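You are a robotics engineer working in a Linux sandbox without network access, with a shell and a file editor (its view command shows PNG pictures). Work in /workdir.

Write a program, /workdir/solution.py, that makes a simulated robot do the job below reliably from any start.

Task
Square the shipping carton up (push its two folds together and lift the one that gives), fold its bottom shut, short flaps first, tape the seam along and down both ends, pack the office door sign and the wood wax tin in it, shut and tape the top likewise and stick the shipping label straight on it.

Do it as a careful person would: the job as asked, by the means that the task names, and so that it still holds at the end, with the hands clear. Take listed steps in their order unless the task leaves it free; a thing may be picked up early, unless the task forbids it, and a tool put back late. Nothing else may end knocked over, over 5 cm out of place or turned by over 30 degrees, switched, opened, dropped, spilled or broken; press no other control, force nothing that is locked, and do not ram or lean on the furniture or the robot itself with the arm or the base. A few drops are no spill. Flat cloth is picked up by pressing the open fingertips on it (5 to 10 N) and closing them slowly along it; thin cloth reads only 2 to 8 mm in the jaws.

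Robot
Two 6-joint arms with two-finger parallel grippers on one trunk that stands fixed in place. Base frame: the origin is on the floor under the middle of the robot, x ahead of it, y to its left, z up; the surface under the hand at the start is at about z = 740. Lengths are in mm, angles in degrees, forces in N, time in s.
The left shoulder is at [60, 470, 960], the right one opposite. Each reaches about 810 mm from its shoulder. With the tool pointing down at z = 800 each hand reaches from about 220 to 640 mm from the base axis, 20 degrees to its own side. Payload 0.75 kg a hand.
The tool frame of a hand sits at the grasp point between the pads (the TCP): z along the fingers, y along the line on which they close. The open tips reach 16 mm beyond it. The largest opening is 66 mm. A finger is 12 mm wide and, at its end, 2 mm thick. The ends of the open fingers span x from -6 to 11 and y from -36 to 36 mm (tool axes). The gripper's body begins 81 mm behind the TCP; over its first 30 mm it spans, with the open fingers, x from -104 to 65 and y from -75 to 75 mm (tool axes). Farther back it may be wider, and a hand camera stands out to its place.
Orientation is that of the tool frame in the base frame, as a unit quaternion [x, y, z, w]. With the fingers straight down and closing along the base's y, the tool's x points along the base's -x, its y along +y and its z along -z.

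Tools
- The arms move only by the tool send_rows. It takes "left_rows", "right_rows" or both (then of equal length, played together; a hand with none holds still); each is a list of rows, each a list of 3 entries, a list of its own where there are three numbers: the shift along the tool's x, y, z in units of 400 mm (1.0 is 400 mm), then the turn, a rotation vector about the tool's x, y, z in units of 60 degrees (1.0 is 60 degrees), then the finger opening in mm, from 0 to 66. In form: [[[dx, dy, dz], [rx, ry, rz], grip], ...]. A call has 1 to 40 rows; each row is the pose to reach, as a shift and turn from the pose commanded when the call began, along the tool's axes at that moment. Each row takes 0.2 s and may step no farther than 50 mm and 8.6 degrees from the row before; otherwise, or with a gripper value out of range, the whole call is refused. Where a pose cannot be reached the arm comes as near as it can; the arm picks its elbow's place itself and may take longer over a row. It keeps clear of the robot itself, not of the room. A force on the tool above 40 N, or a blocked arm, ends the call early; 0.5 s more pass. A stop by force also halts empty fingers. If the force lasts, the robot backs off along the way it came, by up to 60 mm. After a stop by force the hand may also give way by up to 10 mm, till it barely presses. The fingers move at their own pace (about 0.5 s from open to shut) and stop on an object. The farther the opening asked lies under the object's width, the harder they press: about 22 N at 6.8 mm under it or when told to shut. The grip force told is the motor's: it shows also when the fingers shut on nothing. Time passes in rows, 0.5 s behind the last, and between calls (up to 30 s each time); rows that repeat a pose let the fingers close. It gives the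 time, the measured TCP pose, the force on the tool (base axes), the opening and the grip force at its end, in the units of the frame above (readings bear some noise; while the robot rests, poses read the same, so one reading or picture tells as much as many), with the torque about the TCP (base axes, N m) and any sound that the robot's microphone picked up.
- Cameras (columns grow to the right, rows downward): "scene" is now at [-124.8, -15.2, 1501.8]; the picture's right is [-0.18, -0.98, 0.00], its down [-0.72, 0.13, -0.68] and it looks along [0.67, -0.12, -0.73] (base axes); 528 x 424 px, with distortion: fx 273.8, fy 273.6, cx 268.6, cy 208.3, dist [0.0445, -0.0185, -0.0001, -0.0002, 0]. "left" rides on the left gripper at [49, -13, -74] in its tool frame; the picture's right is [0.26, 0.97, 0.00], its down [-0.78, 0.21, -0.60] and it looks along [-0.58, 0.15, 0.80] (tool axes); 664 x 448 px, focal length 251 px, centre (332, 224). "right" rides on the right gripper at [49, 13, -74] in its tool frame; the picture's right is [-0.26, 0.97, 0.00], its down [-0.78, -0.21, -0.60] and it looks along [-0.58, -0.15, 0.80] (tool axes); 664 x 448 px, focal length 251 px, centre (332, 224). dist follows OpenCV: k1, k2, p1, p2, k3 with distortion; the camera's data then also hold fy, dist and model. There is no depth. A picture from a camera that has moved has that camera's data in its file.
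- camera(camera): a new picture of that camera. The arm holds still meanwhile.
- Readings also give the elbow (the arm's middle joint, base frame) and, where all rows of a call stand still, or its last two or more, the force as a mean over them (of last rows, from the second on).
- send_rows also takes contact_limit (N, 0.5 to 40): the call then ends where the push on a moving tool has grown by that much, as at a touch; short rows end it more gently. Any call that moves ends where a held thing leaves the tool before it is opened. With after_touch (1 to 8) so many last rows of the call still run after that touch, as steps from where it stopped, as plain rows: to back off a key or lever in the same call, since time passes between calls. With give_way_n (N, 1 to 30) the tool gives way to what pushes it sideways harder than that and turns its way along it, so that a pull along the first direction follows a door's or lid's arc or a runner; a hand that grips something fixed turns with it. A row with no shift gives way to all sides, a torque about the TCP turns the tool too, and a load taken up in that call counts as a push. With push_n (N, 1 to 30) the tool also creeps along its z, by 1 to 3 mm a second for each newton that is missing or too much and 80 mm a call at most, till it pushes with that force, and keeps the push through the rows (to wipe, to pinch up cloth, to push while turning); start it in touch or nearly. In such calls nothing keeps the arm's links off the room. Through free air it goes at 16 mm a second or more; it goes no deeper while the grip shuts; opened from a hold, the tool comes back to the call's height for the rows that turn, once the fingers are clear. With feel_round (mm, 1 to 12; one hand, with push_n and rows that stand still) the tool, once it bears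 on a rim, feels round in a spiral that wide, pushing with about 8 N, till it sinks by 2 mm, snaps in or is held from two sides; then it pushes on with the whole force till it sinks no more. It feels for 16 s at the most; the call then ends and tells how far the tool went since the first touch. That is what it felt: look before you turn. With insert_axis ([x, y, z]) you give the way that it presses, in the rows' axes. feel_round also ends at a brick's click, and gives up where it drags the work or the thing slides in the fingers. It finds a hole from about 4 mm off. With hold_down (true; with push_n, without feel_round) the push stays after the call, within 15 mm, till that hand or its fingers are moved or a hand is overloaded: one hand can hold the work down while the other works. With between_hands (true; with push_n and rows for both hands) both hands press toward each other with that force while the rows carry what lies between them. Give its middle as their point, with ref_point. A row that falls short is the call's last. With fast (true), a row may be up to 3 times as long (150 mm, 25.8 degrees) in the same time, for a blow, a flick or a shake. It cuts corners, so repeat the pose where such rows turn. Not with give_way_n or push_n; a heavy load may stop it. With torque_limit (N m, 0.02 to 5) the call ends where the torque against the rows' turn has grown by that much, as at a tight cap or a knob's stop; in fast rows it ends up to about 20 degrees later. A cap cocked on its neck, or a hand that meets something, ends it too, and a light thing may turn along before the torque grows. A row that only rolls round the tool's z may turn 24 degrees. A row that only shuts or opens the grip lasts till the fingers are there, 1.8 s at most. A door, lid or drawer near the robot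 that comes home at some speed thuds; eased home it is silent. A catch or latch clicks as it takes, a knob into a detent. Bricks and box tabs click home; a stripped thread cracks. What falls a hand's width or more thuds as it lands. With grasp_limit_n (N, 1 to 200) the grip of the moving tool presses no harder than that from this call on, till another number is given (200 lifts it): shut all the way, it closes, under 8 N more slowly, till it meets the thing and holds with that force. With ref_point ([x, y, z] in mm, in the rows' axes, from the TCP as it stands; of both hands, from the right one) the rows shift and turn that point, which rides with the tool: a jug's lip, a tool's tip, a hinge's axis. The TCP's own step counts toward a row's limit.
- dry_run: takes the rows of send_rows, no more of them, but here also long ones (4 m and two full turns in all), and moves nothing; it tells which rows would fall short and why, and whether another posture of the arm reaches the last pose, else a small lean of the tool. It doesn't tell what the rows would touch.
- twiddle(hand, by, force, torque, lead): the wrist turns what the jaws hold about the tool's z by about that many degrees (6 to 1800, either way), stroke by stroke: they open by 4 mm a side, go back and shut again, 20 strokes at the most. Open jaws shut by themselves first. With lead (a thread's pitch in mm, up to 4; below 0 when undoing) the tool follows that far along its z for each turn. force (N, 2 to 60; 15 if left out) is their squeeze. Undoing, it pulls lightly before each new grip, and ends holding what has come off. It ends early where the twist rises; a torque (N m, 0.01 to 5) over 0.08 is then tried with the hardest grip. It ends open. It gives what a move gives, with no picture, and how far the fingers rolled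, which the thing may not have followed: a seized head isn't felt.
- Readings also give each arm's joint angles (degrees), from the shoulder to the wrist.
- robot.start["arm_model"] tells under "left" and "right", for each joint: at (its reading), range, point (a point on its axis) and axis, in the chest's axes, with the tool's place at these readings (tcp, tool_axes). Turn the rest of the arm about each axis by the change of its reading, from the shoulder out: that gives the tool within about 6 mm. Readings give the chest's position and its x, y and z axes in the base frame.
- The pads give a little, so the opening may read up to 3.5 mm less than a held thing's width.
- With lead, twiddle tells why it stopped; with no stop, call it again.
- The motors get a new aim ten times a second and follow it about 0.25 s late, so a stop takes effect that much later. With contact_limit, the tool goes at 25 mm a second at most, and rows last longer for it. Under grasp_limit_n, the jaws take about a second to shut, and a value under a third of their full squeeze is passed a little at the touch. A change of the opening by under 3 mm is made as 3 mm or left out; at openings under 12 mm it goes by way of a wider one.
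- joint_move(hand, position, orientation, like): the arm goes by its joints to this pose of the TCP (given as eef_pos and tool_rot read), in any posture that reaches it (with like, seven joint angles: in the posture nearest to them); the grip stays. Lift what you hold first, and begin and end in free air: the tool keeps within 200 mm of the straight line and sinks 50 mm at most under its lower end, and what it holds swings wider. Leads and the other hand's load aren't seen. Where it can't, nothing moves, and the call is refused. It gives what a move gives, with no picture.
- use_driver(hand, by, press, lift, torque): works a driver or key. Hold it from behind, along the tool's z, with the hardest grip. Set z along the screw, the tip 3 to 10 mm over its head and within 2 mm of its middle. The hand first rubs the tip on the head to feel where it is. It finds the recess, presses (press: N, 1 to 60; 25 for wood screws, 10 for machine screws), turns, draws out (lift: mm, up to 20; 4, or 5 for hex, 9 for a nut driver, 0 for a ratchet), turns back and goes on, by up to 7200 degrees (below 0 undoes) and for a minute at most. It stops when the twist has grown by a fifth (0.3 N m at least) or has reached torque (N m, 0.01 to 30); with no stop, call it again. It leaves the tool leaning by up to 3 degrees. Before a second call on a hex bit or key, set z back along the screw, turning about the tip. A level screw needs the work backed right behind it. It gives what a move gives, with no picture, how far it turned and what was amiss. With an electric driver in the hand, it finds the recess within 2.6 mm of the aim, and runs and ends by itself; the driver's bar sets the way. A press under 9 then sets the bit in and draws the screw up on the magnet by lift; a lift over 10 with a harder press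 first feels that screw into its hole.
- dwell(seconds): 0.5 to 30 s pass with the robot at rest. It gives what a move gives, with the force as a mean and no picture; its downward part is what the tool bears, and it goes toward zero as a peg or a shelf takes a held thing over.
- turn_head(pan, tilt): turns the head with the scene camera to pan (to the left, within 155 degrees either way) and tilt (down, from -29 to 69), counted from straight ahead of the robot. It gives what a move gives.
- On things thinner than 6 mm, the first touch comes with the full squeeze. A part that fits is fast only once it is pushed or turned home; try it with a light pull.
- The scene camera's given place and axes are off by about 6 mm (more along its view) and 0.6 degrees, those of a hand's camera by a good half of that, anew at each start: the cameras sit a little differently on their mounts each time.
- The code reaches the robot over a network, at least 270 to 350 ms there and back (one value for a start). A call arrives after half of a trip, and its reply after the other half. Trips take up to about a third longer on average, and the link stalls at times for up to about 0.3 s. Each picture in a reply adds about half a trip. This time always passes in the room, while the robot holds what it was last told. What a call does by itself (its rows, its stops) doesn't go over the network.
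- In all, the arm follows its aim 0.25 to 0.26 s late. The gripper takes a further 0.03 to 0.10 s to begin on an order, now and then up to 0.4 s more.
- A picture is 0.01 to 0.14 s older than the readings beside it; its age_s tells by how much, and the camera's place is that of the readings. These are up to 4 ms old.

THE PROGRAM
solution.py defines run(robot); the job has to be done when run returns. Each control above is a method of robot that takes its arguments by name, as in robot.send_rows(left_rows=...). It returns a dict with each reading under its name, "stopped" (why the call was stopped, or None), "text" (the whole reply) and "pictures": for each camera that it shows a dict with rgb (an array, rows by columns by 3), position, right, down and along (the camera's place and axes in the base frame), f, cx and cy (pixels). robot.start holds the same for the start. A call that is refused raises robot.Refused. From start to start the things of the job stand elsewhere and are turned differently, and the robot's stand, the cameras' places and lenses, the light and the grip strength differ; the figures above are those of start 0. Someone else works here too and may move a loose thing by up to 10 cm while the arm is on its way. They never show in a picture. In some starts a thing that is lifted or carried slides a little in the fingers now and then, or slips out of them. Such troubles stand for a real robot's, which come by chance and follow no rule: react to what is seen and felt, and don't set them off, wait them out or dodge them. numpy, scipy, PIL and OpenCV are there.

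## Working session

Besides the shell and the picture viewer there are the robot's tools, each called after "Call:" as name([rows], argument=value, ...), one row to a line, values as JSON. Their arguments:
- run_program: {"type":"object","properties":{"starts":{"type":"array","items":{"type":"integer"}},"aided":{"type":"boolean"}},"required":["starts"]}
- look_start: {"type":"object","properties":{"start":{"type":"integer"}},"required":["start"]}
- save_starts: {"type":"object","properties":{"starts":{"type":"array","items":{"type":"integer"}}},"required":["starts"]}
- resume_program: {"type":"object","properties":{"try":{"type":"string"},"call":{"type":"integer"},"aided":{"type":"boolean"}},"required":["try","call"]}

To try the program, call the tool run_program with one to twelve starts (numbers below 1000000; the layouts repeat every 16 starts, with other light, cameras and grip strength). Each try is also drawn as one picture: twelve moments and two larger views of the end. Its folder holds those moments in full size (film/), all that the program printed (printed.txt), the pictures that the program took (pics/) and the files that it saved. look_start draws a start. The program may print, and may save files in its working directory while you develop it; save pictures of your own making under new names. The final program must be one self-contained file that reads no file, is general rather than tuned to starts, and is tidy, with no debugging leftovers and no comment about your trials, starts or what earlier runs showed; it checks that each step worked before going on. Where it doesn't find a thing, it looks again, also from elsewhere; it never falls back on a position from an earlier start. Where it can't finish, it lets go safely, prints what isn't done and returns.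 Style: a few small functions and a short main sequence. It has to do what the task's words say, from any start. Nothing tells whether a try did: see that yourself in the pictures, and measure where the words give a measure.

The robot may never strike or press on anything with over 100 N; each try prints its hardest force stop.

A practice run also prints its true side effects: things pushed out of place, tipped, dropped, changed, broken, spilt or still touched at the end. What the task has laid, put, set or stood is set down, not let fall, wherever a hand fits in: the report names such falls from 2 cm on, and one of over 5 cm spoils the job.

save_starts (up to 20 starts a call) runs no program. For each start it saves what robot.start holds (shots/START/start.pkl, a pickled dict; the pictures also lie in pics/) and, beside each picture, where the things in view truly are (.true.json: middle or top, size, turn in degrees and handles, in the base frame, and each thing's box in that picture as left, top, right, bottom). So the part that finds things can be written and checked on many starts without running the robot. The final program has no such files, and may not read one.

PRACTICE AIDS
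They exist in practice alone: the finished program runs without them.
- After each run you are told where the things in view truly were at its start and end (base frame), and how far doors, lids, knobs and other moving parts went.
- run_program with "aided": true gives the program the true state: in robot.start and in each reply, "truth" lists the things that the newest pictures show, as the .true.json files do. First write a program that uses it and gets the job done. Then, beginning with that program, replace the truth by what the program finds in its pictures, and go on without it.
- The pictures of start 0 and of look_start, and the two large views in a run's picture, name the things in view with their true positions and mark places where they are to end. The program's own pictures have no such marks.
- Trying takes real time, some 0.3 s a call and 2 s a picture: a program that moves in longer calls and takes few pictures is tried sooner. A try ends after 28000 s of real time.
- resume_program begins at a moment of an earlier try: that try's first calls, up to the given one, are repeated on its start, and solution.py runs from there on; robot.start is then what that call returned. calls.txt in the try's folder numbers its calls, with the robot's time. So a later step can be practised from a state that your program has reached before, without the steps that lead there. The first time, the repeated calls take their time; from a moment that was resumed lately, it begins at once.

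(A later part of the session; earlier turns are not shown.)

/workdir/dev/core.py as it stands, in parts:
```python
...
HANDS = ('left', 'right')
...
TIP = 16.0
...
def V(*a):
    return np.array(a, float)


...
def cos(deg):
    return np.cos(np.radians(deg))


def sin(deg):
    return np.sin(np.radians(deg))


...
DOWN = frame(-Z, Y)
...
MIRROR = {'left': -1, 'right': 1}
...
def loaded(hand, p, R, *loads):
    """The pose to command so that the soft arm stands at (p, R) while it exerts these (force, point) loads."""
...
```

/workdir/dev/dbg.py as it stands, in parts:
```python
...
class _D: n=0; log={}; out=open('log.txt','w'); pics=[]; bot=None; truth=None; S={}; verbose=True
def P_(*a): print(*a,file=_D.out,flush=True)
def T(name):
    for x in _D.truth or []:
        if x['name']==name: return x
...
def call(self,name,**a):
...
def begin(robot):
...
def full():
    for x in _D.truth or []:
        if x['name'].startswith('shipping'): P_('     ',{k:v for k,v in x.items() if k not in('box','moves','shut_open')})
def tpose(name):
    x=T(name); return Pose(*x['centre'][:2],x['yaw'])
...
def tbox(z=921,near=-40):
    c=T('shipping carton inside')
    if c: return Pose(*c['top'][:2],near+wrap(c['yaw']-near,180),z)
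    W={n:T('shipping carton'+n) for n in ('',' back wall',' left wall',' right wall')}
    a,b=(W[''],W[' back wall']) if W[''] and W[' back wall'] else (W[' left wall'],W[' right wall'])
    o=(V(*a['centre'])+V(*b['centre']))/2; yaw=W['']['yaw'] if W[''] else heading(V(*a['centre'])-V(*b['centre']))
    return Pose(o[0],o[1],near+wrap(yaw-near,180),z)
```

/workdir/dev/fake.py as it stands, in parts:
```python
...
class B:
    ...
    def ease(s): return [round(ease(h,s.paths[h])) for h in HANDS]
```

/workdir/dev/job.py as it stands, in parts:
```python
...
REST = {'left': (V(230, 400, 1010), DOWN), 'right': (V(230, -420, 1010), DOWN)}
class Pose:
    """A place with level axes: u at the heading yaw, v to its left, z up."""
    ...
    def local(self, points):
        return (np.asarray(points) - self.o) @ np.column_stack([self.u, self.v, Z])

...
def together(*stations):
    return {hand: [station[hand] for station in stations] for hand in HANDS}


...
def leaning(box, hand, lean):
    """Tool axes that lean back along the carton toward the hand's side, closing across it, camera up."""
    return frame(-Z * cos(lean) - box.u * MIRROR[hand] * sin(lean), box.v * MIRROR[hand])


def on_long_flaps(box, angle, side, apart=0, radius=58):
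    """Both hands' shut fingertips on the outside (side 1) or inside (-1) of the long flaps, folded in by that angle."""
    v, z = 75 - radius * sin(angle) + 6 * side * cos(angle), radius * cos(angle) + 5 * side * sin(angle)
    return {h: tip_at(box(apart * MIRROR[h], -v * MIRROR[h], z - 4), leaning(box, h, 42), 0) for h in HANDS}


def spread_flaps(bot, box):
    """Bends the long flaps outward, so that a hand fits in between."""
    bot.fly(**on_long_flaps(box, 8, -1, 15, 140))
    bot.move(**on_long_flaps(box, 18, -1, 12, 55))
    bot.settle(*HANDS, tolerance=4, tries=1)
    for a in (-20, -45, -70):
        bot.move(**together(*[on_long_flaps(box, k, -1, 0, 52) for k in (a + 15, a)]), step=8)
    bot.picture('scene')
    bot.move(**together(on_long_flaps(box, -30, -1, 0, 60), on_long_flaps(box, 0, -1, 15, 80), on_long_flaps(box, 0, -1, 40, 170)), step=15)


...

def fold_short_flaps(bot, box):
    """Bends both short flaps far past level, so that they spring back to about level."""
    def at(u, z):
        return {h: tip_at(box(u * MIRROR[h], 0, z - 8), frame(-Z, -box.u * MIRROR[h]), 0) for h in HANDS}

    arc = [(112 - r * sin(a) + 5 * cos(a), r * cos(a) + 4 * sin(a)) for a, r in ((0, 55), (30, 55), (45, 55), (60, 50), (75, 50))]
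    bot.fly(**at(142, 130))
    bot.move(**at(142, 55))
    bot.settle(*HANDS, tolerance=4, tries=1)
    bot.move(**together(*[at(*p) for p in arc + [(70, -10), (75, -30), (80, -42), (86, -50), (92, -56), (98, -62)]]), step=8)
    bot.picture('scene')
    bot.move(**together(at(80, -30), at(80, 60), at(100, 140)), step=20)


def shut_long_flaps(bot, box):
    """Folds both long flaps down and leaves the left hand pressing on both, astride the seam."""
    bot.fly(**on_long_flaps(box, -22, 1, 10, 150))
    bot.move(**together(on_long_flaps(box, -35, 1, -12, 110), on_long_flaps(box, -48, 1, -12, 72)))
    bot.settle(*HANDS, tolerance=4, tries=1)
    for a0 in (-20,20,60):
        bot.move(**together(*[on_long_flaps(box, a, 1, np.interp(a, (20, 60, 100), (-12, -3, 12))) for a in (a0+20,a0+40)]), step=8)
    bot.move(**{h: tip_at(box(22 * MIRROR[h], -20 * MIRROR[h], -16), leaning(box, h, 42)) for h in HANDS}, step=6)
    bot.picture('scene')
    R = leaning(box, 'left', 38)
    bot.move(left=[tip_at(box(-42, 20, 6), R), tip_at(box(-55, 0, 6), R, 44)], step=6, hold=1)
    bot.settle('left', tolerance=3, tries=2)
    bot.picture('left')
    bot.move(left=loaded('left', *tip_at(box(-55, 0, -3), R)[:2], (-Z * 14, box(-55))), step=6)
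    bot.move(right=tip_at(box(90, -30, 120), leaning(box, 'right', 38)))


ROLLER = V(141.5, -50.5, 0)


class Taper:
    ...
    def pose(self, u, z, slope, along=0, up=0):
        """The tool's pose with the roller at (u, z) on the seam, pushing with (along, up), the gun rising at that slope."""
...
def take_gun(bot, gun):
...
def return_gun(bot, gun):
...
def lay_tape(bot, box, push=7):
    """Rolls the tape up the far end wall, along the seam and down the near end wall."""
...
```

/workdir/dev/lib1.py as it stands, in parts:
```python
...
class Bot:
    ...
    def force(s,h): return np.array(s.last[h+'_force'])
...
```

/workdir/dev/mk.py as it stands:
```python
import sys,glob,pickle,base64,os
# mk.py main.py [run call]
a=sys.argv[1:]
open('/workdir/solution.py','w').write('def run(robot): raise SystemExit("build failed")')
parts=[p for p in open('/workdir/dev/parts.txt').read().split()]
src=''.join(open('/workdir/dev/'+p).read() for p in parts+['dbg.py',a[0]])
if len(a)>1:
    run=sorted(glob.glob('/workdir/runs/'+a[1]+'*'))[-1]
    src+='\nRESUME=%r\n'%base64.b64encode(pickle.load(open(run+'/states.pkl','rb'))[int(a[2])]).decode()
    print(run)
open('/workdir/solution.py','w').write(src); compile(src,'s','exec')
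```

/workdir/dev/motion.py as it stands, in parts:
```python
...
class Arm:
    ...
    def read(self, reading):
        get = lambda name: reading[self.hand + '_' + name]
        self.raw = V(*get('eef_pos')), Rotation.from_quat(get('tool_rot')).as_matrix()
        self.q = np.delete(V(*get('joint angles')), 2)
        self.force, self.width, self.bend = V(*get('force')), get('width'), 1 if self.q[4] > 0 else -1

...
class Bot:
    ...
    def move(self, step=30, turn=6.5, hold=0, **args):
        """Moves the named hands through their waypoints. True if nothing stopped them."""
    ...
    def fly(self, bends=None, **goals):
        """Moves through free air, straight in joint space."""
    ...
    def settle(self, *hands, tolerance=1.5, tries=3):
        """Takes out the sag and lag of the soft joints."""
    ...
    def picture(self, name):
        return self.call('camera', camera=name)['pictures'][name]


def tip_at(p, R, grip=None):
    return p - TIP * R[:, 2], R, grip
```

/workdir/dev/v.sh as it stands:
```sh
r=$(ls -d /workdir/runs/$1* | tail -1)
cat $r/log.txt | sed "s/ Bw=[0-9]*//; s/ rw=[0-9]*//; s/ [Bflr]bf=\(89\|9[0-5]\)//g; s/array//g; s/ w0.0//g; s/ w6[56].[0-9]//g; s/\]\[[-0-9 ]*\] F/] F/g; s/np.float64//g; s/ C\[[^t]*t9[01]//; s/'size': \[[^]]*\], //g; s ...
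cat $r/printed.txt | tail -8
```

```bash
cd /workdir; cat > dev/m2.py <<'E'
def run(robot):
    b=begin(robot); bot=b; b.picture('scene'); box=tbox(847,-40); P_(box.o,box.yaw)
    bot.fly(**on_long_flaps(box, -22, 1, 10, 150))
    bot.move(**together(on_long_flaps(box, -35, 1, -12, 110), on_long_flaps(box, -48, 1, -12, 72)))
    bot.settle(*HANDS, tolerance=4, tries=1)
    for a in (-20,0,15,25,32,39,46,53,60,70):
        ok=bot.move(**on_long_flaps(box, a, 1, np.interp(a, (20, 60, 100), (-12, -3, 12))), step=8)
        P_(a,[box.local(x.pose[0]+x.pose[1][:,2]*16) for x in b.arms.values()],b.right.q,b.reply['right_ft_torque'],b.reply['stopped'])
        if not ok or a==32:
            for c in ('scene','left','right'): b.picture(c)
        if not ok: break
E
python3 dev/mk.py m2.py 052 356
```

```text
/workdir/runs/052_start9
```

Call:
resume_program(try="052_start9", call=356, aided=true)

```text
start 9: the program ran to its end; ended at 789 s after 18 calls; force stops 0; side effects: order box back top is still touched; order box front top is still touched; picture: runs/054_start9/film.png
truly, at the start (base frame, mm): shipping carton middle [415.0, -100.0, 742.0], turned -73.0 degrees; office door sign middle [335.0, 72.0, 752.0], turned 10.0 degrees; shipping carton inside top [373.0, -113.0, 818.0], turned -73.0 degrees; wood wax tin middle [390.0, 204.0, 753.0], turned 66.0 degrees; shipping label middle [545.0, 128.0, 815.0], turned -69.0 degrees; shipping carton left bottom flap middle [324.0, -92.0, 748.0], turned to 0.0 degrees (shut 90.0, open 0.0); shipping carton front bottom flap middle [330.0, -126.0, 742.0], turned to 0.0 degrees (shut 90.0, open 0.0); shipping carton left wall middle [405.0, -67.0, 748.0], turned to 2.0 degrees (shut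 90.0, open 0.0); shipping carton back bottom flap middle [374.0, -270.0, 751.0], turned to 0.0 degrees (shut 90.0, open 0.0); shipping carton back wall middle [459.0, -244.0, 751.0], turned to 178.0 degrees (shut 90.0, open 0.0); shipping carton left top flap middle [486.0, -42.0, 748.0], turned to 0.0 degrees (shut 90.0, open 0.0); shipping carton front top flap middle [500.0, -74.0, 742.0], turned to 0.0 degrees (shut 90.0, open 0.0); shipping carton back top flap middle [544.0, -218.0, 751.0], turned to 0.0 degrees (shut 90.0, open 0.0); label feeder middle [569.0, 138.0, 777.0], turned -69.0 degrees; red tape gun middle [476.0, -457.0, 769.0], turned 11.0 degrees
truly, at the end (base frame, mm): shipping carton middle [320.0, -149.0, 792.0], turned 145.0 degrees; office door sign middle [342.0, -124.0, 759.0], turned -33.0 degrees; wood wax tin middle [440.0, 142.0, 753.0], turned 62.0 degrees; shipping label middle [546.0, 127.0, 815.0], turned -68.0 degrees; shipping carton front top flap middle [339.0, -122.0, 861.0], turned to 61.0 degrees (shut 90.0, open 0.0); shipping carton back top flap middle [390.0, -49.0, 865.0], turned to 55.0 degrees (shut 90.0, open 0.0); shipping carton right top flap middle [304.0, -43.0, 841.0], turned to 87.6 degrees (shut 90.0, open 0.0); shipping carton left top flap middle [424.0, -129.0, 840.0], turned to 88.0 degrees (shut 90.0, open 0.0); shipping carton back wall middle [408.0, -23.0, 792.0], turned to 90.5 degrees (shut 90.0, open 0.0); shipping carton right wall middle [273.0, -21.0, 792.0], turned to 89.5 degrees (shut 90.0, open 0.0); shipping carton left wall middle [455.0, -151.0, 792.0], turned to 89.5 degrees (shut 90.0, open 0.0); shipping carton back bottom flap middle [386.0, -54.0, 742.0], turned to 90.0 degrees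 (shut 90.0, open 0.0); shipping carton right bottom flap middle [304.0, -43.0, 745.0], turned to 89.7 degrees (shut 90.0, open 0.0); shipping carton left bottom flap middle [424.0, -129.0, 745.0], turned to 89.7 degrees (shut 90.0, open 0.0); label feeder middle [570.0, 137.0, 777.0], turned -68.0 degrees; red tape gun middle [500.0, -444.0, 769.0], turned 8.0 degrees
truly, parts that move: shipping carton left bottom flap turns from 90 (shut) to 0 (open) degrees: 0 at the start, 0 to 89.8 on the way, 89.7 at the end; shipping carton front bottom flap turns from 90 (shut) to 0 (open) degrees: 0 at the start, 0 to 90.1 on the way, 90 at the end; shipping carton left wall turns from 90 (shut) to 0 (open) degrees: 2 at the start, 2 to 89.5 on the way, 89.5 at the end; shipping carton back bottom flap turns from 90 (shut) to 0 (open) degrees: 0 at the start, 0 to 90 on the way, 90 at the end; shipping carton back wall turns from 90 (shut) to 0 (open) degrees: 178 at the start, 90.5 to 178 on the way, 90.5 at the end; shipping carton left top flap turns from 90 (shut) to 0 (open) degrees: 0 at the start, 0 to 88 on the way, 88 at the end; shipping carton front top flap turns from 90 (shut) to 0 (open) degrees: 0 at the start, -10.2 to 61 on the way, 61 at the end; shipping carton back top flap turns from 90 (shut) to 0 (open) degrees: 0 at the start, -22.1 to 55 on the way, 55 at the end
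```

```bash
cd /workdir; dev/v.sh 054 260; CX=360 CY=-90 CZ=860 ZM=.35 python3 dev/show.py 054 1: 3 .7
```

```text
[350. -95. 847.] -44.0
#358 770s L[392  -9 964] e[ -3  -2 -22] F[ 4 -5  1] R[ 275 -207  982] e[ 0  0 -9] F[3 1 0]  Btf=-22 ftf=-10 ltf=82 rtf=80
#359 772s L[427  16 971] e[ -3  -2 -21] F[ 4 -4 -1] R[ 270 -208  983] e[ 0  0 -9] F[2 2 0]  Btf=-22 ftf=-10 ltf=82 rtf=80
#360 774s L[445   4 894] e[ 2  4 -6] F[1 0 0] R[ 259 -193  896] e[ 2 -3 -3] F[0 0 2]  Btf=-22 ftf=-10 ltf=82 rtf=80
#361 775s L[441   0 893] e[-1  1 -6] F[-1  2  2] R[ 255 -191  895] e[-2 -1 -4] F[ 0 -1  0]  Btf=-22 ftf=-10 ltf=82 rtf=80
#362 777s L[425 -16 901] e[ 4  7 -6] F[-1  6  1] R[ 275 -169  904] e[-4 -3 -4] F[-4 -4  0]  Btf=-9 ftf=-2 ltf=82 rtf=80
-20 [([  9.7, 108.8,  42.3]), ([ -12.9, -105.3,   44.8])] [ 34.6  15.5 112.2  41.6  68.1  58.2] [0.11, -0.08, -0.12] None
#363 778s L[414 -28 906] e[ 7 10 -7] F[-2  7  2] R[ 291 -157  908] e[-2 -5 -5] F[-4 -5  0]  Btf=4 ftf=6 ltf=82 rtf=80
0 [([10.1, 93.2, 47.1]), ([-10.4, -86.1,  49.4])] [ 34.8  18.  107.1  41.   69.8  60.5] [0.09, -0.08, -0.17] None
#364 780s L[411 -34 906] e[14 15 -6] F[-1 10  1] R[ 300 -147  906] e[-4 -5 -6] F[-5 -7  0]  Btf=10 ftf=15 ltf=82 lw=89 rtf=80
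15 [([11.9, 86.6, 46.8]), ([-10.8, -72.5,  47.4])] [ 35.3  20.4 103.5  40.7  70.8  61.8] [0.09, -0.06, -0.22] None
#365 781s L[409 -38 905] e[20 17 -4] F[ 0 12  4] R[ 306 -141  904] e[-5 -6 -5] F[ -7 -10   4]  Btf=14 ftf=20 ltf=83 lw=89 rtf=80
25 [([13.5, 83. , 46.2]), ([-10. , -64.2,  45.6])] [ 35.4  22.  101.5  40.8  71.2  62.1] [0.15, -0.19, -0.44] None
#366 782s L[411 -37 905] e[27 22 -2] F[ 0 14  5] R[ 312 -139  904] e[-5 -8 -3] F[-10 -13   7]  Btf=15 ftf=21 ltf=83 lw=89 rtf=81
32 [([13.9, 84.7, 45.8]), ([ -7.3, -58.9,  45. ])] [35.2 23.  99.9 40.5 71.7 62.4] [0.09, -0.39, -0.52] None
#370 785s L[410 -39 904] e[32 23  1] F[ 2 11  6] R[ 317 -136  902] e[-5 -8 -1] F[-11 -13  10]  Btf=18 ftf=24 ltf=84 lw=90 rtf=82
39 [([15.1, 82.7, 45.1]), ([ -6.3, -52.9,  43.4])] [35.2 24.1 98.4 40.6 72.  62.4] [0.0, -0.59, -0.52] None
#371 786s L[410 -40 903] e[37 25  4] F[ 4 11  7] R[ 322 -132  901] e[-5 -7  2] F[-12 -14  13]  Btf=20 ftf=27 ltf=84 lw=90 rtf=83
46 [([15.7, 81.7, 44.1]), ([ -4.9, -46.6,  41.7])] [35.1 25.3 96.9 40.7 72.3 62.4] [-0.02, -0.71, -0.56] None
#372 787s L[407 -44 901] e[39 23  8] F[ 4 10  9] R[ 325 -128  898] e[-7 -6  4] F[-11 -13  15]  Btf=24 ftf=32 ltf=86 lw=89 rtf=84
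53 [([16.7, 77.2, 42.7]), ([ -5.6, -41.4,  39. ])] [35.3 26.5 95.6 40.9 72.4 62.3] [-0.15, -0.22, -0.14] None
#373 788s L[393 -55 893] e[29 15  5] F[6 2 4] R[ 330 -120  890] e[-6  0  2] F[-5 -4  7]  Btf=40 ftf=47 ltf=87 lw=90 rtf=86
60 [([14. , 59.3, 34.3]), ([ -7.5, -32.4,  31.5])] [35.6 28.3 94.2 41.6 71.5 62.2] [-0.03, 0.18, 0.07] None
#374 789s L[381 -61 886] e[24 10  6] F[4 3 5] R[ 334 -117  881] e[-8  2  2] F[-4 -4  6]  Btf=53 ftf=61 ltf=88 lw=90 rtf=88
70 [([ 9.5, 46.7, 26.8]), ([ -6.8, -27.3,  22.2])] [35.6 30.2 93.  41.8 71.2 61.6] [0.02, 0.21, 0.04] None
/workdir/runs/054_start9 3
```

View /tmp/m.png

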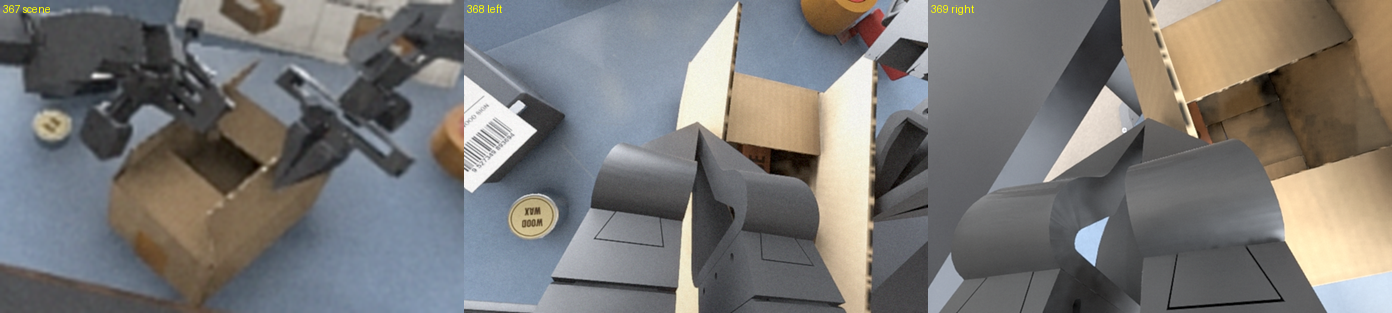

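```bash
cd /workdir; cat > dev/m2.py <<'E'
def run(robot):
    b=begin(robot); bot=b; box=tbox(847,-40); P_(box.o,box.yaw)
    def at(u, z, lean=0, push=0):
        return {h: (*loaded(h,*tip_at(box(u * MIRROR[h], 0, z - 8), leaning(box,h,lean))[:2],(box.u*MIRROR[h]*push,box(u*MIRROR[h],0,z))), 0) for h in HANDS}
    P_([ease(h,[at(142,130)[h],at(70,-10)[h],at(98,-55,-6)[h]]) for h in HANDS])
    arc = [(112 - r * sin(a) + 7 * cos(a), r * cos(a) + 4 * sin(a),12-a/6) for a, r in ((0, 55), (30, 55), (45, 55), (60, 50), (75, 50))]
    bot.fly(**at(146, 130,12))
    bot.move(**at(146, 55,12))
    bot.settle(*HANDS, tolerance=4, tries=1)
    bot.move(**together(*[at(*p) for p in arc + [(74, -10), (76, -30)]]), step=8)
    for p in ((80,-42,-3,4),(90,-50,-6,6),(98,-52,-8,8)):
        bot.move(**at(*p),step=6); P_([box.local(x.pose[0]+x.pose[1][:,2]*16) for x in b.arms.values()])
    bot.picture('scene')
    for t in (0,10,30):
        if t: bot.move(**together(at(76,-30),at(98,-52,-8,8)),step=10); bot.call('dwell',seconds=t)
        bot.move(**together(at(80, -30), at(85, 30)), step=20); bot.picture('scene'); P_('REST',t,[T('shipping carton %s top flap'%s) and T('shipping carton %s top flap'%s)['now'] for s in ('left','right')])
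    bot.call('dwell',seconds=15); bot.picture('scene'); P_('REST',t,[T('shipping carton %s top flap'%s) and T('shipping carton %s top flap'%s)['now'] for s in ('left','right')]); P_(T('office door sign'))
E
python3 dev/mk.py m2.py 052 349
```

```text
/workdir/runs/052_start9
```

Call:
resume_program(try="052_start9", call=349, aided=true)

```text
start 9: the program ran to its end; ended at 839 s after 20 calls; force stops 3, the hardest at 51 N; side effects: none; picture: runs/055_start9/film.png
truly, at the start (base frame, mm): shipping carton middle [415.0, -100.0, 742.0], turned -73.0 degrees; office door sign middle [335.0, 72.0, 752.0], turned 10.0 degrees; shipping carton inside top [373.0, -113.0, 818.0], turned -73.0 degrees; wood wax tin middle [390.0, 204.0, 753.0], turned 66.0 degrees; shipping label middle [545.0, 128.0, 815.0], turned -69.0 degrees; shipping carton left bottom flap middle [324.0, -92.0, 748.0], turned to 0.0 degrees (shut 90.0, open 0.0); shipping carton front bottom flap middle [330.0, -126.0, 742.0], turned to 0.0 degrees (shut 90.0, open 0.0); shipping carton left wall middle [405.0, -67.0, 748.0], turned to 2.0 degrees (shut 90.0, open 0.0); shipping carton back bottom flap middle [374.0, -270.0, 751.0], turned to 0.0 degrees (shut 90.0, open 0.0); shipping carton back wall middle [459.0, -244.0, 751.0], turned to 178.0 degrees (shut 90.0, open 0.0); shipping carton left top flap middle [486.0, -42.0, 748.0], turned to 0.0 degrees (shut 90.0, open 0.0); shipping carton front top flap middle [500.0, -74.0, 742.0], turned to 0.0 degrees (shut 90.0, open 0.0); shipping carton back top flap middle [544.0, -218.0, 751.0], turned to 0.0 degrees (shut 90.0, open 0.0); label feeder middle [569.0, 138.0, 777.0], turned -69.0 degrees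; red tape gun middle [476.0, -457.0, 769.0], turned 11.0 degrees
truly, at the end (base frame, mm): shipping carton middle [308.0, -147.0, 792.0], turned 136.0 degrees; office door sign middle [334.0, -128.0, 759.0], turned -42.0 degrees; shipping carton inside top [362.0, -92.0, 748.0], turned 136.0 degrees; wood wax tin middle [440.0, 142.0, 753.0], turned 62.0 degrees; shipping label middle [546.0, 127.0, 815.0], turned -68.0 degrees; shipping carton left top flap middle [412.0, -142.0, 837.0], turned to 93.1 degrees (shut 90.0, open 0.0); shipping carton right top flap middle [307.0, -37.0, 831.0], turned to 101.8 degrees (shut 90.0, open 0.0); shipping carton left wall middle [440.0, -168.0, 792.0], turned to 88.0 degrees (shut 90.0, open 0.0); shipping carton right wall middle [280.0, -12.0, 792.0], turned to 88.0 degrees (shut 90.0, open 0.0); shipping carton front top flap middle [303.0, -153.0, 880.0], turned to -12.3 degrees (shut 90.0, open 0.0); shipping carton back top flap middle [421.0, -23.0, 878.0], turned to -21.9 degrees (shut 90.0, open 0.0); shipping carton left bottom flap middle [412.0, -142.0, 745.0], turned to 89.7 degrees (shut 90.0, open 0.0); shipping carton back wall middle [412.0, -33.0, 792.0], turned to 92.0 degrees (shut 90.0, open 0.0); shipping carton front bottom flap middle [335.0, -119.0, 742.0], turned to 90.0 degrees (shut 90.0, open 0.0); shipping carton back bottom flap middle [385.0, -60.0, 742.0], turned to 90.0 degrees (shut 90.0, open 0.0); red tape gun middle [500.0, -444.0, 769.0], turned 8.0 degrees
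truly, parts that move: shipping carton left bottom flap turns from 90 (shut) to 0 (open) degrees: 0 at the start, 0 to 89.9 on the way, 89.7 at the end; shipping carton front bottom flap turns from 90 (shut) to 0 (open) degrees: 0 at the start, 0 to 90.2 on the way, 90 at the end; shipping carton left wall turns from 90 (shut) to 0 (open) degrees: 2 at the start, 2 to 88 on the way, 88 at the end; shipping carton back bottom flap turns from 90 (shut) to 0 (open) degrees: 0 at the start, 0 to 90 on the way, 90 at the end; shipping carton back wall turns from 90 (shut) to 0 (open) degrees: 178 at the start, 92 to 178 on the way, 92 at the end; shipping carton left top flap turns from 90 (shut) to 0 (open) degrees: 0 at the start, 0 to 152.9 on the way, 93.1 at the end; shipping carton front top flap turns from 90 (shut) to 0 (open) degrees: 0 at the start, -12.5 to 0 on the way, -12.3 at the end; shipping carton back top flap turns from 90 (shut) to 0 (open) degrees: 0 at the start, -22.1 to 0 on the way, -21.9 at the end
```

```bash
cd /workdir; dev/v.sh 055 260; CX=360 CY=-90 CZ=860 ZM=.35 python3 dev/show.py 055 0:3 3 .7
```

```text
[352. -89. 847.] -41.0
[14.7857914289998, 30.439311384753694]
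#350 753s L[242  10 968] e[  3   1 -17] F[ 3 -5  1] R[ 462 -189  973] e[ -3  -2 -11] F[-5 -3 -1]  Btf=-22 ftf=-12 ltf=7
#351 755s L[241  11 906] e[ 2  2 -4] F[1 0 0] R[ 464 -188  903] e[-1 -1 -6] F[0 1 1]  Btf=-22 ftf=-12 ltf=7
#352 756s L[240  11 906] e[ 0  2 -4] F[ 0  1 -1] R[ 462 -189  903] e[-2 -2 -7] F[-3 -1  0]  Btf=-22 ftf=-12 ltf=7
#353 761s L[290 -42 825] e[-5 -3  0] F[ 0 -2  4] R[ 412 -139  831] e[2 0 6] F[0 1 6]  Btf=-22 ftf=-12 ltf=135 rtf=121
#354 762s L[285 -36 807] e[ 0  2 -3] F[-1  5  1] R[ 413 -142  815] e[-8  8  2] F[-2  4  3]  Btf=-22 ftf=-12 ltf=152 rtf=145
[([-86.8,  -4.1, -55.9]), ([ 81.5,  -0.1, -47.7])]
#355 764s L[280 -32 802] e[6 0 1] F[2 0 2] R[ 418 -146  808] e[-14  15   3] F[-4  4  5]  Btf=-22 ftf=-12 ltf=152 rtf=166
[([-93.7,  -3.8, -61.2]), ([ 88.8,   0.2, -54.8])]
#356 765s L[280 -31 801] e[15 -5  3] F[ 12 -13   4] R[ 418 -146  808] e[-23  25   4] F[-10   6   7]  Btf=-22 ftf=-12 ltf=153 rtf=166
[([-94.2,  -3.7, -61.5]), ([ 88.8,   0.7, -55.1])]
#358 768s L[286 -28 862] e[ -1   6 -23] F[ 0  0 -2] R[ 410 -148  869] e[ -6  -3 -16] F[ 0  0 -2]  Btf=-22 ftf=-12 ltf=90
REST 0 [89.2, 95.1]
#360 772s L[279 -29 806] e[14 -3  8] F[ 6 -6  6] R[ 419 -144  809] e[-22  27   5] F[-9  7  8]  Btf=-22 ftf=-12 ltf=153 rtf=166
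#362 785s L[286 -29 862] e[ -2   5 -23] F[ 1  0 -2] R[ 410 -147  869] e[ -6  -2 -16] F[ 0  0 -3]  Btf=-22 ftf=-12 ltf=93 rtf=102
REST 10 [93.0, 101.6]
#364 789s L[279 -29 806] e[14 -2  8] F[ 5 -2  8] R[ 420 -143  809] e[-22  28   5] F[-6  8  7]  Btf=-22 ftf=-12 ltf=153 rtf=167
#366 822s L[287 -27 862] e[ -1   6 -23] F[ 0 -1 -2] R[ 411 -148  869] e[ -5  -3 -16] F[ 1  1 -2]  Btf=-22 ftf=-12 ltf=93 rtf=102
REST 30 [93.1, 101.8]
REST 30 [93.1, 101.8]
{'name': 'office door sign', 'centre': [334.0, -128.0, 759.0], 'yaw': -42.0, 'tilt': 0, 'foot_top_z': [747.0, 771.0]}
/workdir/runs/055_start9 3
```

```bash
cd /workdir; python3 - <<'E'
s=open('dev/job.py').read()
a=s.index('def fold_short_flaps'); b=s.index('ROLLER = ')
s=s[:a]+'''def fold_short_flaps(bot, box):
    """Holds both short flaps far past level for a while, so that they spring back no higher than level."""
    def at(u, z, lean=0, push=0):
        tips = {h: box(u * MIRROR[h], 0, z - 8) for h in HANDS}
        return {h: pushing(h, tips[h], leaning(box, h, lean), box.u * MIRROR[h] * push, 0) for h in HANDS}

    arc = [(112 - 53 * sin(a) + 7 * cos(a), 53 * cos(a) + 4 * sin(a), 12 - a / 6) for a in (0, 30, 45, 60, 75)]
    bot.fly(**at(146, 130, 12))
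    bot.move(**at(146, 55, 12))
    bot.settle(*HANDS, tolerance=4, tries=1)
    bot.move(**together(*[at(*p) for p in arc + [(74, -10), (76, -30), (83, -43, -3, 4)]]), step=8)
    bot.call('dwell', seconds=9)
    bot.move(**together(at(78, -30), at(80, 60), at(100, 140, 12)), step=20)


def shut_long_flaps(bot, box):
    """Folds both long flaps down and leaves the left hand pressing on both, astride the seam."""
    bot.fly(**on_long_flaps(box, -22, 1, 10, 150))
    bot.move(**together(on_long_flaps(box, -35, 1, -12, 110), on_long_flaps(box, -48, 1, -12, 72)))
    bot.settle(*HANDS, tolerance=4, tries=1)
    for a0 in (-20, 20, 60):
        bot.move(**together(*[on_long_flaps(box, a, 1, np.interp(a, (20, 60, 100), (-12, -3, 12)), push=np.interp(a, (0, 20), (2, 6))) for a in (a0 + 20, a0 + 40)]), step=7)
    bot.move(**{h: tip_at(box(22 * MIRROR[h], -20 * MIRROR[h], -16), leaning(box, h, 42)) for h in HANDS}, step=6)
    bot.picture('scene')
    R = leaning(box, 'left', 38)
    bot.move(left=[tip_at(box(-42, 20, 6), R), tip_at(box(-55, 0, 6), R, 44)], step=6, hold=1)
    bot.settle('left', tolerance=3, tries=2)
    bot.picture('left')
    bot.move(left=pushing('left', box(-55, 0, -3), R, -Z * 14), step=6)
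    bot.move(right=tip_at(box(90, -30, 120), leaning(box, 'right', 38)))


'''+s[b:]
a=s.index('def on_long_flaps'); b=s.index('def spread_flaps')
s=s[:a]+'''def on_long_flaps(box, angle, side, apart=0, radius=58, push=0):
    """Both hands' shut fingertips on the outside (side 1) or inside (-1) of the long flaps, folded in by that angle."""
    v, z = 75 - radius * sin(angle) + 6 * side * cos(angle), radius * cos(angle) + 5 * side * sin(angle)
    fold = min(angle, 90)
    return {h: pushing(h, box(apart * MIRROR[h], -v * MIRROR[h], z - 4), leaning(box, h, 42),
                       (box.v * MIRROR[h] * cos(fold) - Z * sin(fold)) * push, 0) for h in HANDS}


'''+s[b:]
open('dev/job.py','w').write(s)
open('dev/motion.py','a').write('''

def pushing(hand, tip, R, force, grip=None):
    """The waypoint at which the fingertips, standing at tip, exert that force."""
    return *loaded(hand, tip - TIP * R[:, 2], R, (force, tip)), grip
''')
E
cat > dev/m2.py <<'E'
def run(robot):
    b=begin(robot); box=tbox(847,-40); P_(box.o,box.yaw)
    fold_short_flaps(b,box); b.picture('scene'); box=tbox(847,-40); P_(box.o,box.yaw)
    shut_long_flaps(b,box); b.picture('scene'); box=tbox(847,-40); P_(box.o,box.yaw)
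    gun=tpose('red tape gun'); take_gun(b,gun); b.picture('scene')
    lay_tape(b,box); return_gun(b,gun); b.fly(left=(*REST['left'],66),right=(*REST['right'],66)); b.picture('scene'); full()
E
python3 dev/mk.py m2.py 052 349
```

```text
/workdir/runs/052_start9
```

Call:
resume_program(try="052_start9", call=349, aided=true)

```text
start 9: the program crashed; ended at 802 s after 22 calls; force stops 0; side effects: order box back top is still touched; order box front top is still touched; picture: runs/056_start9/film.png
truly, at the start (base frame, mm): shipping carton middle [415.0, -100.0, 742.0], turned -73.0 degrees; office door sign middle [335.0, 72.0, 752.0], turned 10.0 degrees; shipping carton inside top [373.0, -113.0, 818.0], turned -73.0 degrees; wood wax tin middle [390.0, 204.0, 753.0], turned 66.0 degrees; shipping label middle [545.0, 128.0, 815.0], turned -69.0 degrees; shipping carton left bottom flap middle [324.0, -92.0, 748.0], turned to 0.0 degrees (shut 90.0, open 0.0); shipping carton front bottom flap middle [330.0, -126.0, 742.0], turned to 0.0 degrees (shut 90.0, open 0.0); shipping carton left wall middle [405.0, -67.0, 748.0], turned to 2.0 degrees (shut 90.0, open 0.0); shipping carton back bottom flap middle [374.0, -270.0, 751.0], turned to 0.0 degrees (shut 90.0, open 0.0); shipping carton back wall middle [459.0, -244.0, 751.0], turned to 178.0 degrees (shut 90.0, open 0.0); shipping carton left top flap middle [486.0, -42.0, 748.0], turned to 0.0 degrees (shut 90.0, open 0.0); shipping carton front top flap middle [500.0, -74.0, 742.0], turned to 0.0 degrees (shut 90.0, open 0.0); shipping carton back top flap middle [544.0, -218.0, 751.0], turned to 0.0 degrees (shut 90.0, open 0.0); label feeder middle [569.0, 138.0, 777.0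], turned -69.0 degrees; red tape gun middle [476.0, -457.0, 769.0], turned 11.0 degrees
truly, at the end (base frame, mm): shipping carton middle [322.0, -141.0, 792.0], turned 148.0 degrees; wood wax tin middle [440.0, 142.0, 753.0], turned 62.0 degrees; shipping label middle [546.0, 127.0, 815.0], turned -68.0 degrees; shipping carton right top flap middle [299.0, -34.0, 838.0], turned to 91.0 degrees (shut 90.0, open 0.0); shipping carton right wall middle [266.0, -14.0, 792.0], turned to 87.9 degrees (shut 90.0, open 0.0); shipping carton front top flap middle [342.0, -108.0, 843.0], turned to 89.8 degrees (shut 90.0, open 0.0); shipping carton back top flap middle [379.0, -40.0, 843.0], turned to 90.3 degrees (shut 90.0, open 0.0); shipping carton right bottom flap middle [299.0, -34.0, 745.0], turned to 89.7 degrees (shut 90.0, open 0.0); shipping carton back wall middle [400.0, -8.0, 792.0], turned to 92.1 degrees (shut 90.0, open 0.0); shipping carton left top flap middle [422.0, -115.0, 838.0], turned to 92.1 degrees (shut 90.0, open 0.0); shipping carton front bottom flap middle [342.0, -108.0, 742.0], turned to 90.0 degrees (shut 90.0, open 0.0); shipping carton back bottom flap middle [379.0, -40.0, 742.0], turned to 90.0 degrees (shut 90.0, open 0.0); shipping carton left wall middle [455.0, -134.0, 792.0], turned to 87.9 degrees (shut 90.0, open 0.0); shipping carton left bottom flap middle [422.0, -115.0, 745.0], turned to 89.7 degrees (shut 90.0, open 0.0); label feeder middle [570.0, 137.0, 777.0], turned -68.0 degrees; red tape gun middle [500.0, -444.0, 769.0], turned 8.0 degrees
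truly, parts that move: shipping carton left bottom flap turns from 90 (shut) to 0 (open) degrees: 0 at the start, 0 to 89.8 on the way, 89.7 at the end; shipping carton front bottom flap turns from 90 (shut) to 0 (open) degrees: 0 at the start, 0 to 90.1 on the way, 90 at the end; shipping carton left wall turns from 90 (shut) to 0 (open) degrees: 2 at the start, 2 to 88 on the way, 87.9 at the end; shipping carton back bottom flap turns from 90 (shut) to 0 (open) degrees: 0 at the start, 0 to 90 on the way, 90 at the end; shipping carton back wall turns from 90 (shut) to 0 (open) degrees: 178 at the start, 92 to 178 on the way, 92.1 at the end; shipping carton left top flap turns from 90 (shut) to 0 (open) degrees: 0 at the start, 0 to 152.4 on the way, 92.1 at the end; shipping carton front top flap turns from 90 (shut) to 0 (open) degrees: 0 at the start, -12.2 to 90.4 on the way, 89.8 at the end; shipping carton back top flap turns from 90 (shut) to 0 (open) degrees: 0 at the start, -22 to 90.4 on the way, 90.3 at the end
Traceback (most recent call last):
  File "solution.py", line 857, in run
    gun=tpose('red tape gun'); take_gun(b,gun); b.picture('scene')
  File "solution.py", line 829, in tpose
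    x=T(name); return Pose(*x['centre'][:2],x['yaw'])
                            ~^^^^^^^^^^
TypeError: 'NoneType' object is not subscriptable
```

```bash
cd /workdir; dev/v.sh 056 200 | grep -v "^      {"; CX=360 CY=-90 CZ=860 ZM=.45 python3 dev/show.py 056 - 4 .6
```

```text
[352. -89. 847.] -41.0
#350 753s L[242  10 968] e[  3   1 -17] F[ 2 -5  1] R[ 462 -189  973] e[ -3  -2 -12] F[-5 -3 -1]  Btf=-22 ftf=-12 ltf=7
#351 755s L[241  11 906] e[ 1  2 -3] F[1 0 0] R[ 464 -188  903] e[-1 -1 -6] F[0 1 1]  Btf=-22 ftf=-12 ltf=7
#352 756s L[239  12 904] e[ 0  3 -5] F[ 0  2 -1] R[ 462 -189  903] e[-3 -2 -7] F[-4 -2  0]  Btf=-22 ftf=-12 ltf=7
#353 761s L[284 -36 808] e[ 2 -1 -1] F[0 3 4] R[ 413 -143  814] e[-10  10   2] F[-3  2  4]  Btf=-22 ftf=-12 ltf=152 rtf=146
#355 774s L[275 -23 978] e[  1  -2 -16] F[ 3 -6  1] R[ 429 -158  988] e[-1 -1 -7] F[-3 -3 -2]  Btf=-22 ftf=-12 ltf=92 rtf=89
[354. -83. 847.] -42.0
#357 778s L[428  31 972] e[ -2  -1 -20] F[ 4 -4  0] R[ 278 -198  983] e[  0   1 -10] F[3 2 0]  Btf=-22 ftf=-12 ltf=92 rtf=89
#358 780s L[444  19 894] e[ 1  4 -6] F[ 0 -1  2] R[ 266 -184  897] e[ 1 -3 -2] F[1 1 1]  Btf=-22 ftf=-12 ltf=92 rtf=89
#359 781s L[442  18 893] e[-1  4 -6] F[-2  4  0] R[ 263 -182  897] e[-1 -1 -2] F[-1  0  1]  Btf=-22 ftf=-12 ltf=92 rtf=89
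#360 784s L[392 -36 901] e[18 15 -7] F[-1  9  2] R[ 314 -132  905] e[-2 -6 -7] F[-6 -6 -1]  Btf=28 ftf=19 ltf=92 rtf=88
#361 787s L[375 -52 882] e[21  9  5] F[2 2 5] R[ 333 -108  882] e[-9  2 -1] F[-5 -5  6]  Btf=57 ftf=62 ltf=92 rtf=89
#362 789s L[358 -52 850] e[12 -2 13] F[ 3  0 10] R[ 340 -103  859] e[-18  12  17] F[-12  -9  25]  Btf=90 ftf=90 ltf=92 rtf=91
#363 791s L[355 -49 850] e[12 -3  7] F[ 5 -4  6] R[ 341 -102  859] e[-24  18  16] F[-15  -7  24]  Btf=90 ftf=90 ltf=92 rtf=91
#365 794s L[324 -33 860] e[18  6 -5] F[ 5 -2  2] w44.8  Btf=78 ftf=90 ltf=92 rtf=91
#366 795s L[313 -38 861] e[ 7  2 -4] F[4 0 0] w44.8  Btf=80 ftf=90 ltf=92 rtf=91
#367 796s L[302 -43 865] e[-4 -3  0] F[ 4 -3  1] w44.5  Btf=78 ftf=90 ltf=92 rtf=91
#369 799s L[292 -40 851] e[ -9 -13  22] F[ 2  0 10] w44.5  Btf=90 ftf=90 ltf=92 rtf=91
#370 801s R[ 403 -170  962] e[ -5   2 -18] F[ 0  0 -2]  Btf=90 ftf=90 ltf=92 rtf=91
[363. -76. 847.] -32.0
  File "solution.py", line 857, in run
    gun=tpose('red tape gun'); take_gun(b,gun); b.picture('scene')
  File "solution.py", line 829, in tpose
    x=T(name); return Pose(*x['centre'][:2],x['yaw'])
                            ~^^^^^^^^^^
TypeError: 'NoneType' object is not subscriptable
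/workdir/runs/056_start9 4
```

```bash
cd /workdir; for r in 056 054; do grep -o "^#[0-9]*\|C\[[^t]*t9[01]\|ftf=[-0-9]*" runs/${r}_start9/log.txt | paste -s | sed 's/\t#/\n#/g' | tail -16 | paste -s | cut -c1-900; done
```

```text
#356	C[303, -140, 792] y138 t90	ftf=-12	#357	C[303, -140, 792] y138 t90	ftf=-12	#358	C[303, -140, 792] y138 t90	ftf=-12	#359	C[303, -140, 792] y138 t90	ftf=-12	#360	C[318, -142, 792] y147 t90	ftf=19	#361	C[318, -142, 792] y147 t90	ftf=62	#362	C[319, -142, 792] y147 t90	ftf=90	#363	C[321, -141, 792] y147 t90	ftf=90	#364	C[321, -141, 792] y147 t90	ftf=90	#365	C[321, -140, 792] y147 t90	ftf=90	#366	C[321, -140, 792] y147 t90	ftf=90	#367	C[321, -140, 792] y147 t90	ftf=90	#368	C[321, -140, 792] y147 t90	ftf=90	#369	C[322, -140, 792] y147 t90	ftf=90	#370	C[322, -141, 792] y148 t90	ftf=90	#371	C[322, -141, 792] y148 t90	ftf=90
#359	C[297, -150, 792] y136 t90	ftf=-10	#360	C[297, -150, 792] y136 t90	ftf=-10	#361	C[297, -150, 792] y136 t90	ftf=-10	#362	C[298, -150, 792] y137 t90	ftf=-2	#363	C[306, -150, 792] y140 t90	ftf=6	#364	C[308, -149, 792] y141 t90	ftf=15	#365	C[310, -149, 792] y142 t90	ftf=20	#366	C[314, -149, 792] y143 t90	ftf=21	#367	C[314, -149, 792] y143 t90	ftf=22	#368	C[314, -149, 792] y143 t90	ftf=22	#369	C[314, -149, 792] y143 t90	ftf=22	#370	C[317, -149, 792] y143 t90	ftf=24	#371	C[320, -149, 792] y144 t90	ftf=27	#372	C[320, -149, 792] y144 t90	ftf=32	#373	C[320, -149, 792] y145 t90	ftf=47	#374	C[320, -149, 792] y145 t90	ftf=61
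```

```bash
cd /workdir; python3 - <<'E'
s=open('dev/job.py').read()
s=s.replace("together(on_long_flaps(box, -35, 1, -12, 110), on_long_flaps(box, -48, 1, -12, 72))","together(on_long_flaps(box, -35, 1, -25, 110), on_long_flaps(box, -48, 1, -25, 72))")
s=s.replace("np.interp(a, (20, 60, 100), (-12, -3, 12)), push=np.interp(a, (0, 20), (2, 6)))","np.interp(a, (0, 20, 60, 100), (-25, -20, -3, 12)), push=np.interp(a, (0, 20, 60, 100), (2, 6, 6, 2)))")
open('dev/job.py','w').write(s)
s=open('dev/dbg.py').read()
s=s.replace("""    x=T(name); return Pose(*x['centre'][:2],x['yaw'])""","""    x=_D.S[name]=T(name) or _D.S.get(name); return Pose(*x['centre'][:2],x['yaw'])""")
open('dev/dbg.py','w').write(s)
E
cat > dev/m2.py <<'E'
def run(robot):
    b=begin(robot); box=tbox(847,-40); P_(box.o,box.yaw)
    shut_long_flaps(b,box); b.fly(right=(V(430,-450,930),DOWN,56)); b.picture('right'); gun=tpose('red tape gun'); take_gun(b,gun);  b.picture('scene'); box=tbox(847,-40); P_(box.o,box.yaw)
    lay_tape(b,box); return_gun(b,gun); b.fly(left=(*REST['left'],66),right=(*REST['right'],66)); b.picture('scene'); full()
E
python3 dev/mk.py m2.py 056 356
```

```text
/workdir/runs/056_start9
```

Call:
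resume_program(try="056_start9", call=356, aided=true)

```text
start 9: the program crashed; ended at 838 s after 30 calls; force stops 0; side effects: order box back top is still touched; order box front top is still touched; order gun is still touched; picture: runs/057_start9/film.png
truly, at the start (base frame, mm): shipping carton middle [415.0, -100.0, 742.0], turned -73.0 degrees; office door sign middle [335.0, 72.0, 752.0], turned 10.0 degrees; shipping carton inside top [373.0, -113.0, 818.0], turned -73.0 degrees; wood wax tin middle [390.0, 204.0, 753.0], turned 66.0 degrees; shipping label middle [545.0, 128.0, 815.0], turned -69.0 degrees; shipping carton left bottom flap middle [324.0, -92.0, 748.0], turned to 0.0 degrees (shut 90.0, open 0.0); shipping carton front bottom flap middle [330.0, -126.0, 742.0], turned to 0.0 degrees (shut 90.0, open 0.0); shipping carton left wall middle [405.0, -67.0, 748.0], turned to 2.0 degrees (shut 90.0, open 0.0); shipping carton back bottom flap middle [374.0, -270.0, 751.0], turned to 0.0 degrees (shut 90.0, open 0.0); shipping carton back wall middle [459.0, -244.0, 751.0], turned to 178.0 degrees (shut 90.0, open 0.0); shipping carton left top flap middle [486.0, -42.0, 748.0], turned to 0.0 degrees (shut 90.0, open 0.0); shipping carton front top flap middle [500.0, -74.0, 742.0], turned to 0.0 degrees (shut 90.0, open 0.0); shipping carton back top flap middle [544.0, -218.0, 751.0], turned to 0.0 degrees (shut 90.0, open 0.0); label feeder middle [569.0, 138.0, 777.0], turned -69.0 degrees; red tape gun middle [476.0, -457.0, 769.0], turned 11.0 degrees
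truly, at the end (base frame, mm): shipping carton middle [323.0, -142.0, 792.0], turned 150.0 degrees; wood wax tin middle [440.0, 142.0, 753.0], turned 62.0 degrees; shipping label middle [546.0, 127.0, 815.0], turned -68.0 degrees; shipping carton right top flap middle [297.0, -36.0, 839.0], turned to 90.9 degrees (shut 90.0, open 0.0); red tape gun middle [606.0, -216.0, 1026.0], turned 149.0 degrees; shipping carton right wall middle [263.0, -17.0, 792.0], turned to 87.9 degrees (shut 90.0, open 0.0); shipping carton front top flap middle [343.0, -109.0, 843.0], turned to 89.9 degrees (shut 90.0, open 0.0); shipping carton back top flap middle [377.0, -39.0, 843.0], turned to 90.3 degrees (shut 90.0, open 0.0); shipping carton back wall middle [396.0, -6.0, 792.0], turned to 92.1 degrees (shut 90.0, open 0.0); shipping carton front bottom flap middle [343.0, -109.0, 742.0], turned to 90.0 degrees (shut 90.0, open 0.0); shipping carton left top flap middle [423.0, -112.0, 838.0], turned to 92.1 degrees (shut 90.0, open 0.0); shipping carton left bottom flap middle [423.0, -112.0, 745.0], turned to 89.7 degrees (shut 90.0, open 0.0); leaflet middle [781.0, -224.0, 873.0], turned -97.0 degrees; label feeder middle [570.0, 137.0, 777.0], turned -68.0 degrees
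truly, parts that move: shipping carton left bottom flap turns from 90 (shut) to 0 (open) degrees: 0 at the start, 0 to 89.8 on the way, 89.7 at the end; shipping carton front bottom flap turns from 90 (shut) to 0 (open) degrees: 0 at the start, 0 to 90.1 on the way, 90 at the end; shipping carton left wall turns from 90 (shut) to 0 (open) degrees: 2 at the start, 2 to 88 on the way, 87.9 at the end; shipping carton back bottom flap turns from 90 (shut) to 0 (open) degrees: 0 at the start, 0 to 90 on the way, 90 at the end; shipping carton back wall turns from 90 (shut) to 0 (open) degrees: 178 at the start, 92 to 178 on the way, 92.1 at the end; shipping carton left top flap turns from 90 (shut) to 0 (open) degrees: 0 at the start, 0 to 152.4 on the way, 92.1 at the end; shipping carton front top flap turns from 90 (shut) to 0 (open) degrees: 0 at the start, -12.2 to 90.4 on the way, 89.9 at the end; shipping carton back top flap turns from 90 (shut) to 0 (open) degrees: 0 at the start, -22 to 90.3 on the way, 90.3 at the end
Traceback (most recent call last):
  File "solution.py", line 856, in run
    lay_tape(b,box); return_gun(b,gun); b.fly(left=(*REST['left'],66),right=(*REST['right'],66)); b.picture('scene'); full()
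    ~~~~~~~~^^^^^^^
  File "solution.py", line 723, in lay_tape
    gun.go(155, -48, 135, fix=(.5, .8, .8), step=20, turn=6)
    ~~~~~~^^^^^^^^^^^^^^^^^^^^^^^^^^^^^^^^^^^^^^^^^^^^^^^^^^
  File "solution.py", line 677, in go
    self.bot.move(right=self.pose(*station), step=step, turn=turn, hold=hold)
    ~~~~~~~~~~~~~^^^^^^^^^^^^^^^^^^^^^^^^^^^^^^^^^^^^^^^^^^^^^^^^^^^^^^^^^^^^
  File "solution.py", line 254, in move
    if not self.play({h: d[:n] for h, d in dense.items()}, args):
           ~~~~~~~~~^^^^^^^^^^^^^^^^^^^^^^^^^^^^^^^^^^^^^^^^^^^^
  File "solution.py", line 785, in play
    r=_play(self,dense,options); _mark()
  File "solution.py", line 260, in play
    sent = {h: [self.arms[h].sent] + [self.arms[h].command(p, R) for p, R, _ in d] for h, d in dense.items()}
                                      ~~~~~~~~~~~~~~~~~~~~^^^^^^
  File "solution.py", line 184, in command
    p, R = self.shifted((p, R), -1)
           ~~~~~~~~~~~~^^^^^^^^^^^^
  File "solution.py", line 176, in shifted
    raise Trouble('the %s hand cannot reach %s' % (self.hand, pose[0].round()))
<run_path>.Trouble: the right hand cannot reach [ 629. -224.  929.]
```

```bash
cd /workdir; dev/v.sh 057 170 | grep -v "^      {" | sed 's/ [Bflr]tf=\(89\|9[0-5]\)//g'; CX=360 CY=-90 CZ=860 ZM=.45 python3 dev/show.py 057 - 4 .6
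```

```text
[354. -83. 847.] -42.0
#357 778s L[428  31 972] e[ -2  -1 -20] F[ 4 -4  1] R[ 278 -198  982] e[  0   1 -10] F[3 2 0]  Btf=-22 ftf=-12
#358 780s L[456  10 893] e[ 2  4 -7] F[1 0 0] R[ 257 -175  898] e[ 2 -3 -2] F[0 0 2]  Btf=-22 ftf=-12
#359 781s L[452   6 892] e[-2  0 -7] F[ 1 -1 -1] R[ 253 -172  896] e[-2  0 -3] F[0 0 2]  Btf=-22 ftf=-12
#360 785s L[401 -41 904] e[21 16 -3] F[2 7 2] R[ 304 -124  904] e[-6 -4 -8] F[-6 -7  0]  Btf=27 ftf=20 rtf=88
#361 787s L[368 -56 884] e[14  4  7] F[2 2 6] R[ 334 -109  882] e[-8  1 -1] F[-6 -4  7]  Btf=58 ftf=62
#362 789s L[357 -54 855] e[ 9 -1 10] F[ 3 -2  6] R[ 341 -102  859] e[-18  10  12] F[-12  -8  22]  Btf=85
#363 790s L[352 -50 850] e[ 9 -3  7] F[ 5 -5  5] R[ 342 -101  859] e[-23  18  16] F[-12  -6  23] 
#365 794s L[323 -33 861] e[17  6 -4] F[ 6 -2  3] w44.8  Btf=76
#366 795s L[313 -37 861] e[ 7  3 -5] F[4 0 1] w44.8  Btf=79
#367 796s L[302 -43 865] e[-3 -3  0] F[ 5 -2  1] w44.5  Btf=77
#369 799s L[292 -41 851] e[ -9 -14  22] F[ 2 -3  6] w44.1 
#370 801s R[ 403 -170  961] e[ -5   2 -19] F[ 0  1 -2] 
#371 804s R[ 428 -449  919] e[ -2   1 -11] F[3 2 0] w55.9 
#373 809s R[ 451 -440  876] e[ -3   1 -12] F[ 3  0 -1] w55.9 
#374 812s R[ 455 -465  862] e[ -4   2 -11] F[ 3  0 -2] w55.9 
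#375 814s R[ 455 -465  794] e[-5  2 -4] F[0 0 1] w55.9 
#376 815s R[ 455 -466  795] e[-4  1 -3] F[-2  0  1] w55.9 
#377 816s R[ 459 -469  796] e[ 0 -2 -2] F[-2  0  1] w55.9 
#378 817s R[ 459 -469  796] e[ 0 -2 -2] F[-1  1  1] w55.9 
#379 819s R[ 460 -469  766] e[ 0 -2  3] F[-2  1  1] w55.9 
#380 821s R[ 460 -468  767] e[ 1 -1  4] F[-3  0  2] w22.0 
#381 826s R[ 467 -470 1025] e[  7  -3 -18] F[ 0  0 -6] w22.0 
[359.5 -74.  847. ] -30.0
#383 831s R[ 555 -364 1067] e[  0  -7 -20] F[-4  0 -5] w22.0 
#384 836s R[ 597 -240 1079] e[  4  -8 -22] F[-7 -2 -7] w22.0 
#385 838s R[ 598 -206 1079] e[  5  -8 -22] F[-7 -2 -7] w22.0 
    sent = {h: [self.arms[h].sent] + [self.arms[h].command(p, R) for p, R, _ in d] for h, d in dense.items()}
                                      ~~~~~~~~~~~~~~~~~~~~^^^^^^
  File "solution.py", line 184, in command
    p, R = self.shifted((p, R), -1)
           ~~~~~~~~~~~~^^^^^^^^^^^^
  File "solution.py", line 176, in shifted
    raise Trouble('the %s hand cannot reach %s' % (self.hand, pose[0].round()))
<run_path>.Trouble: the right hand cannot reach [ 629. -224.  929.]
/workdir/runs/057_start9 5
```

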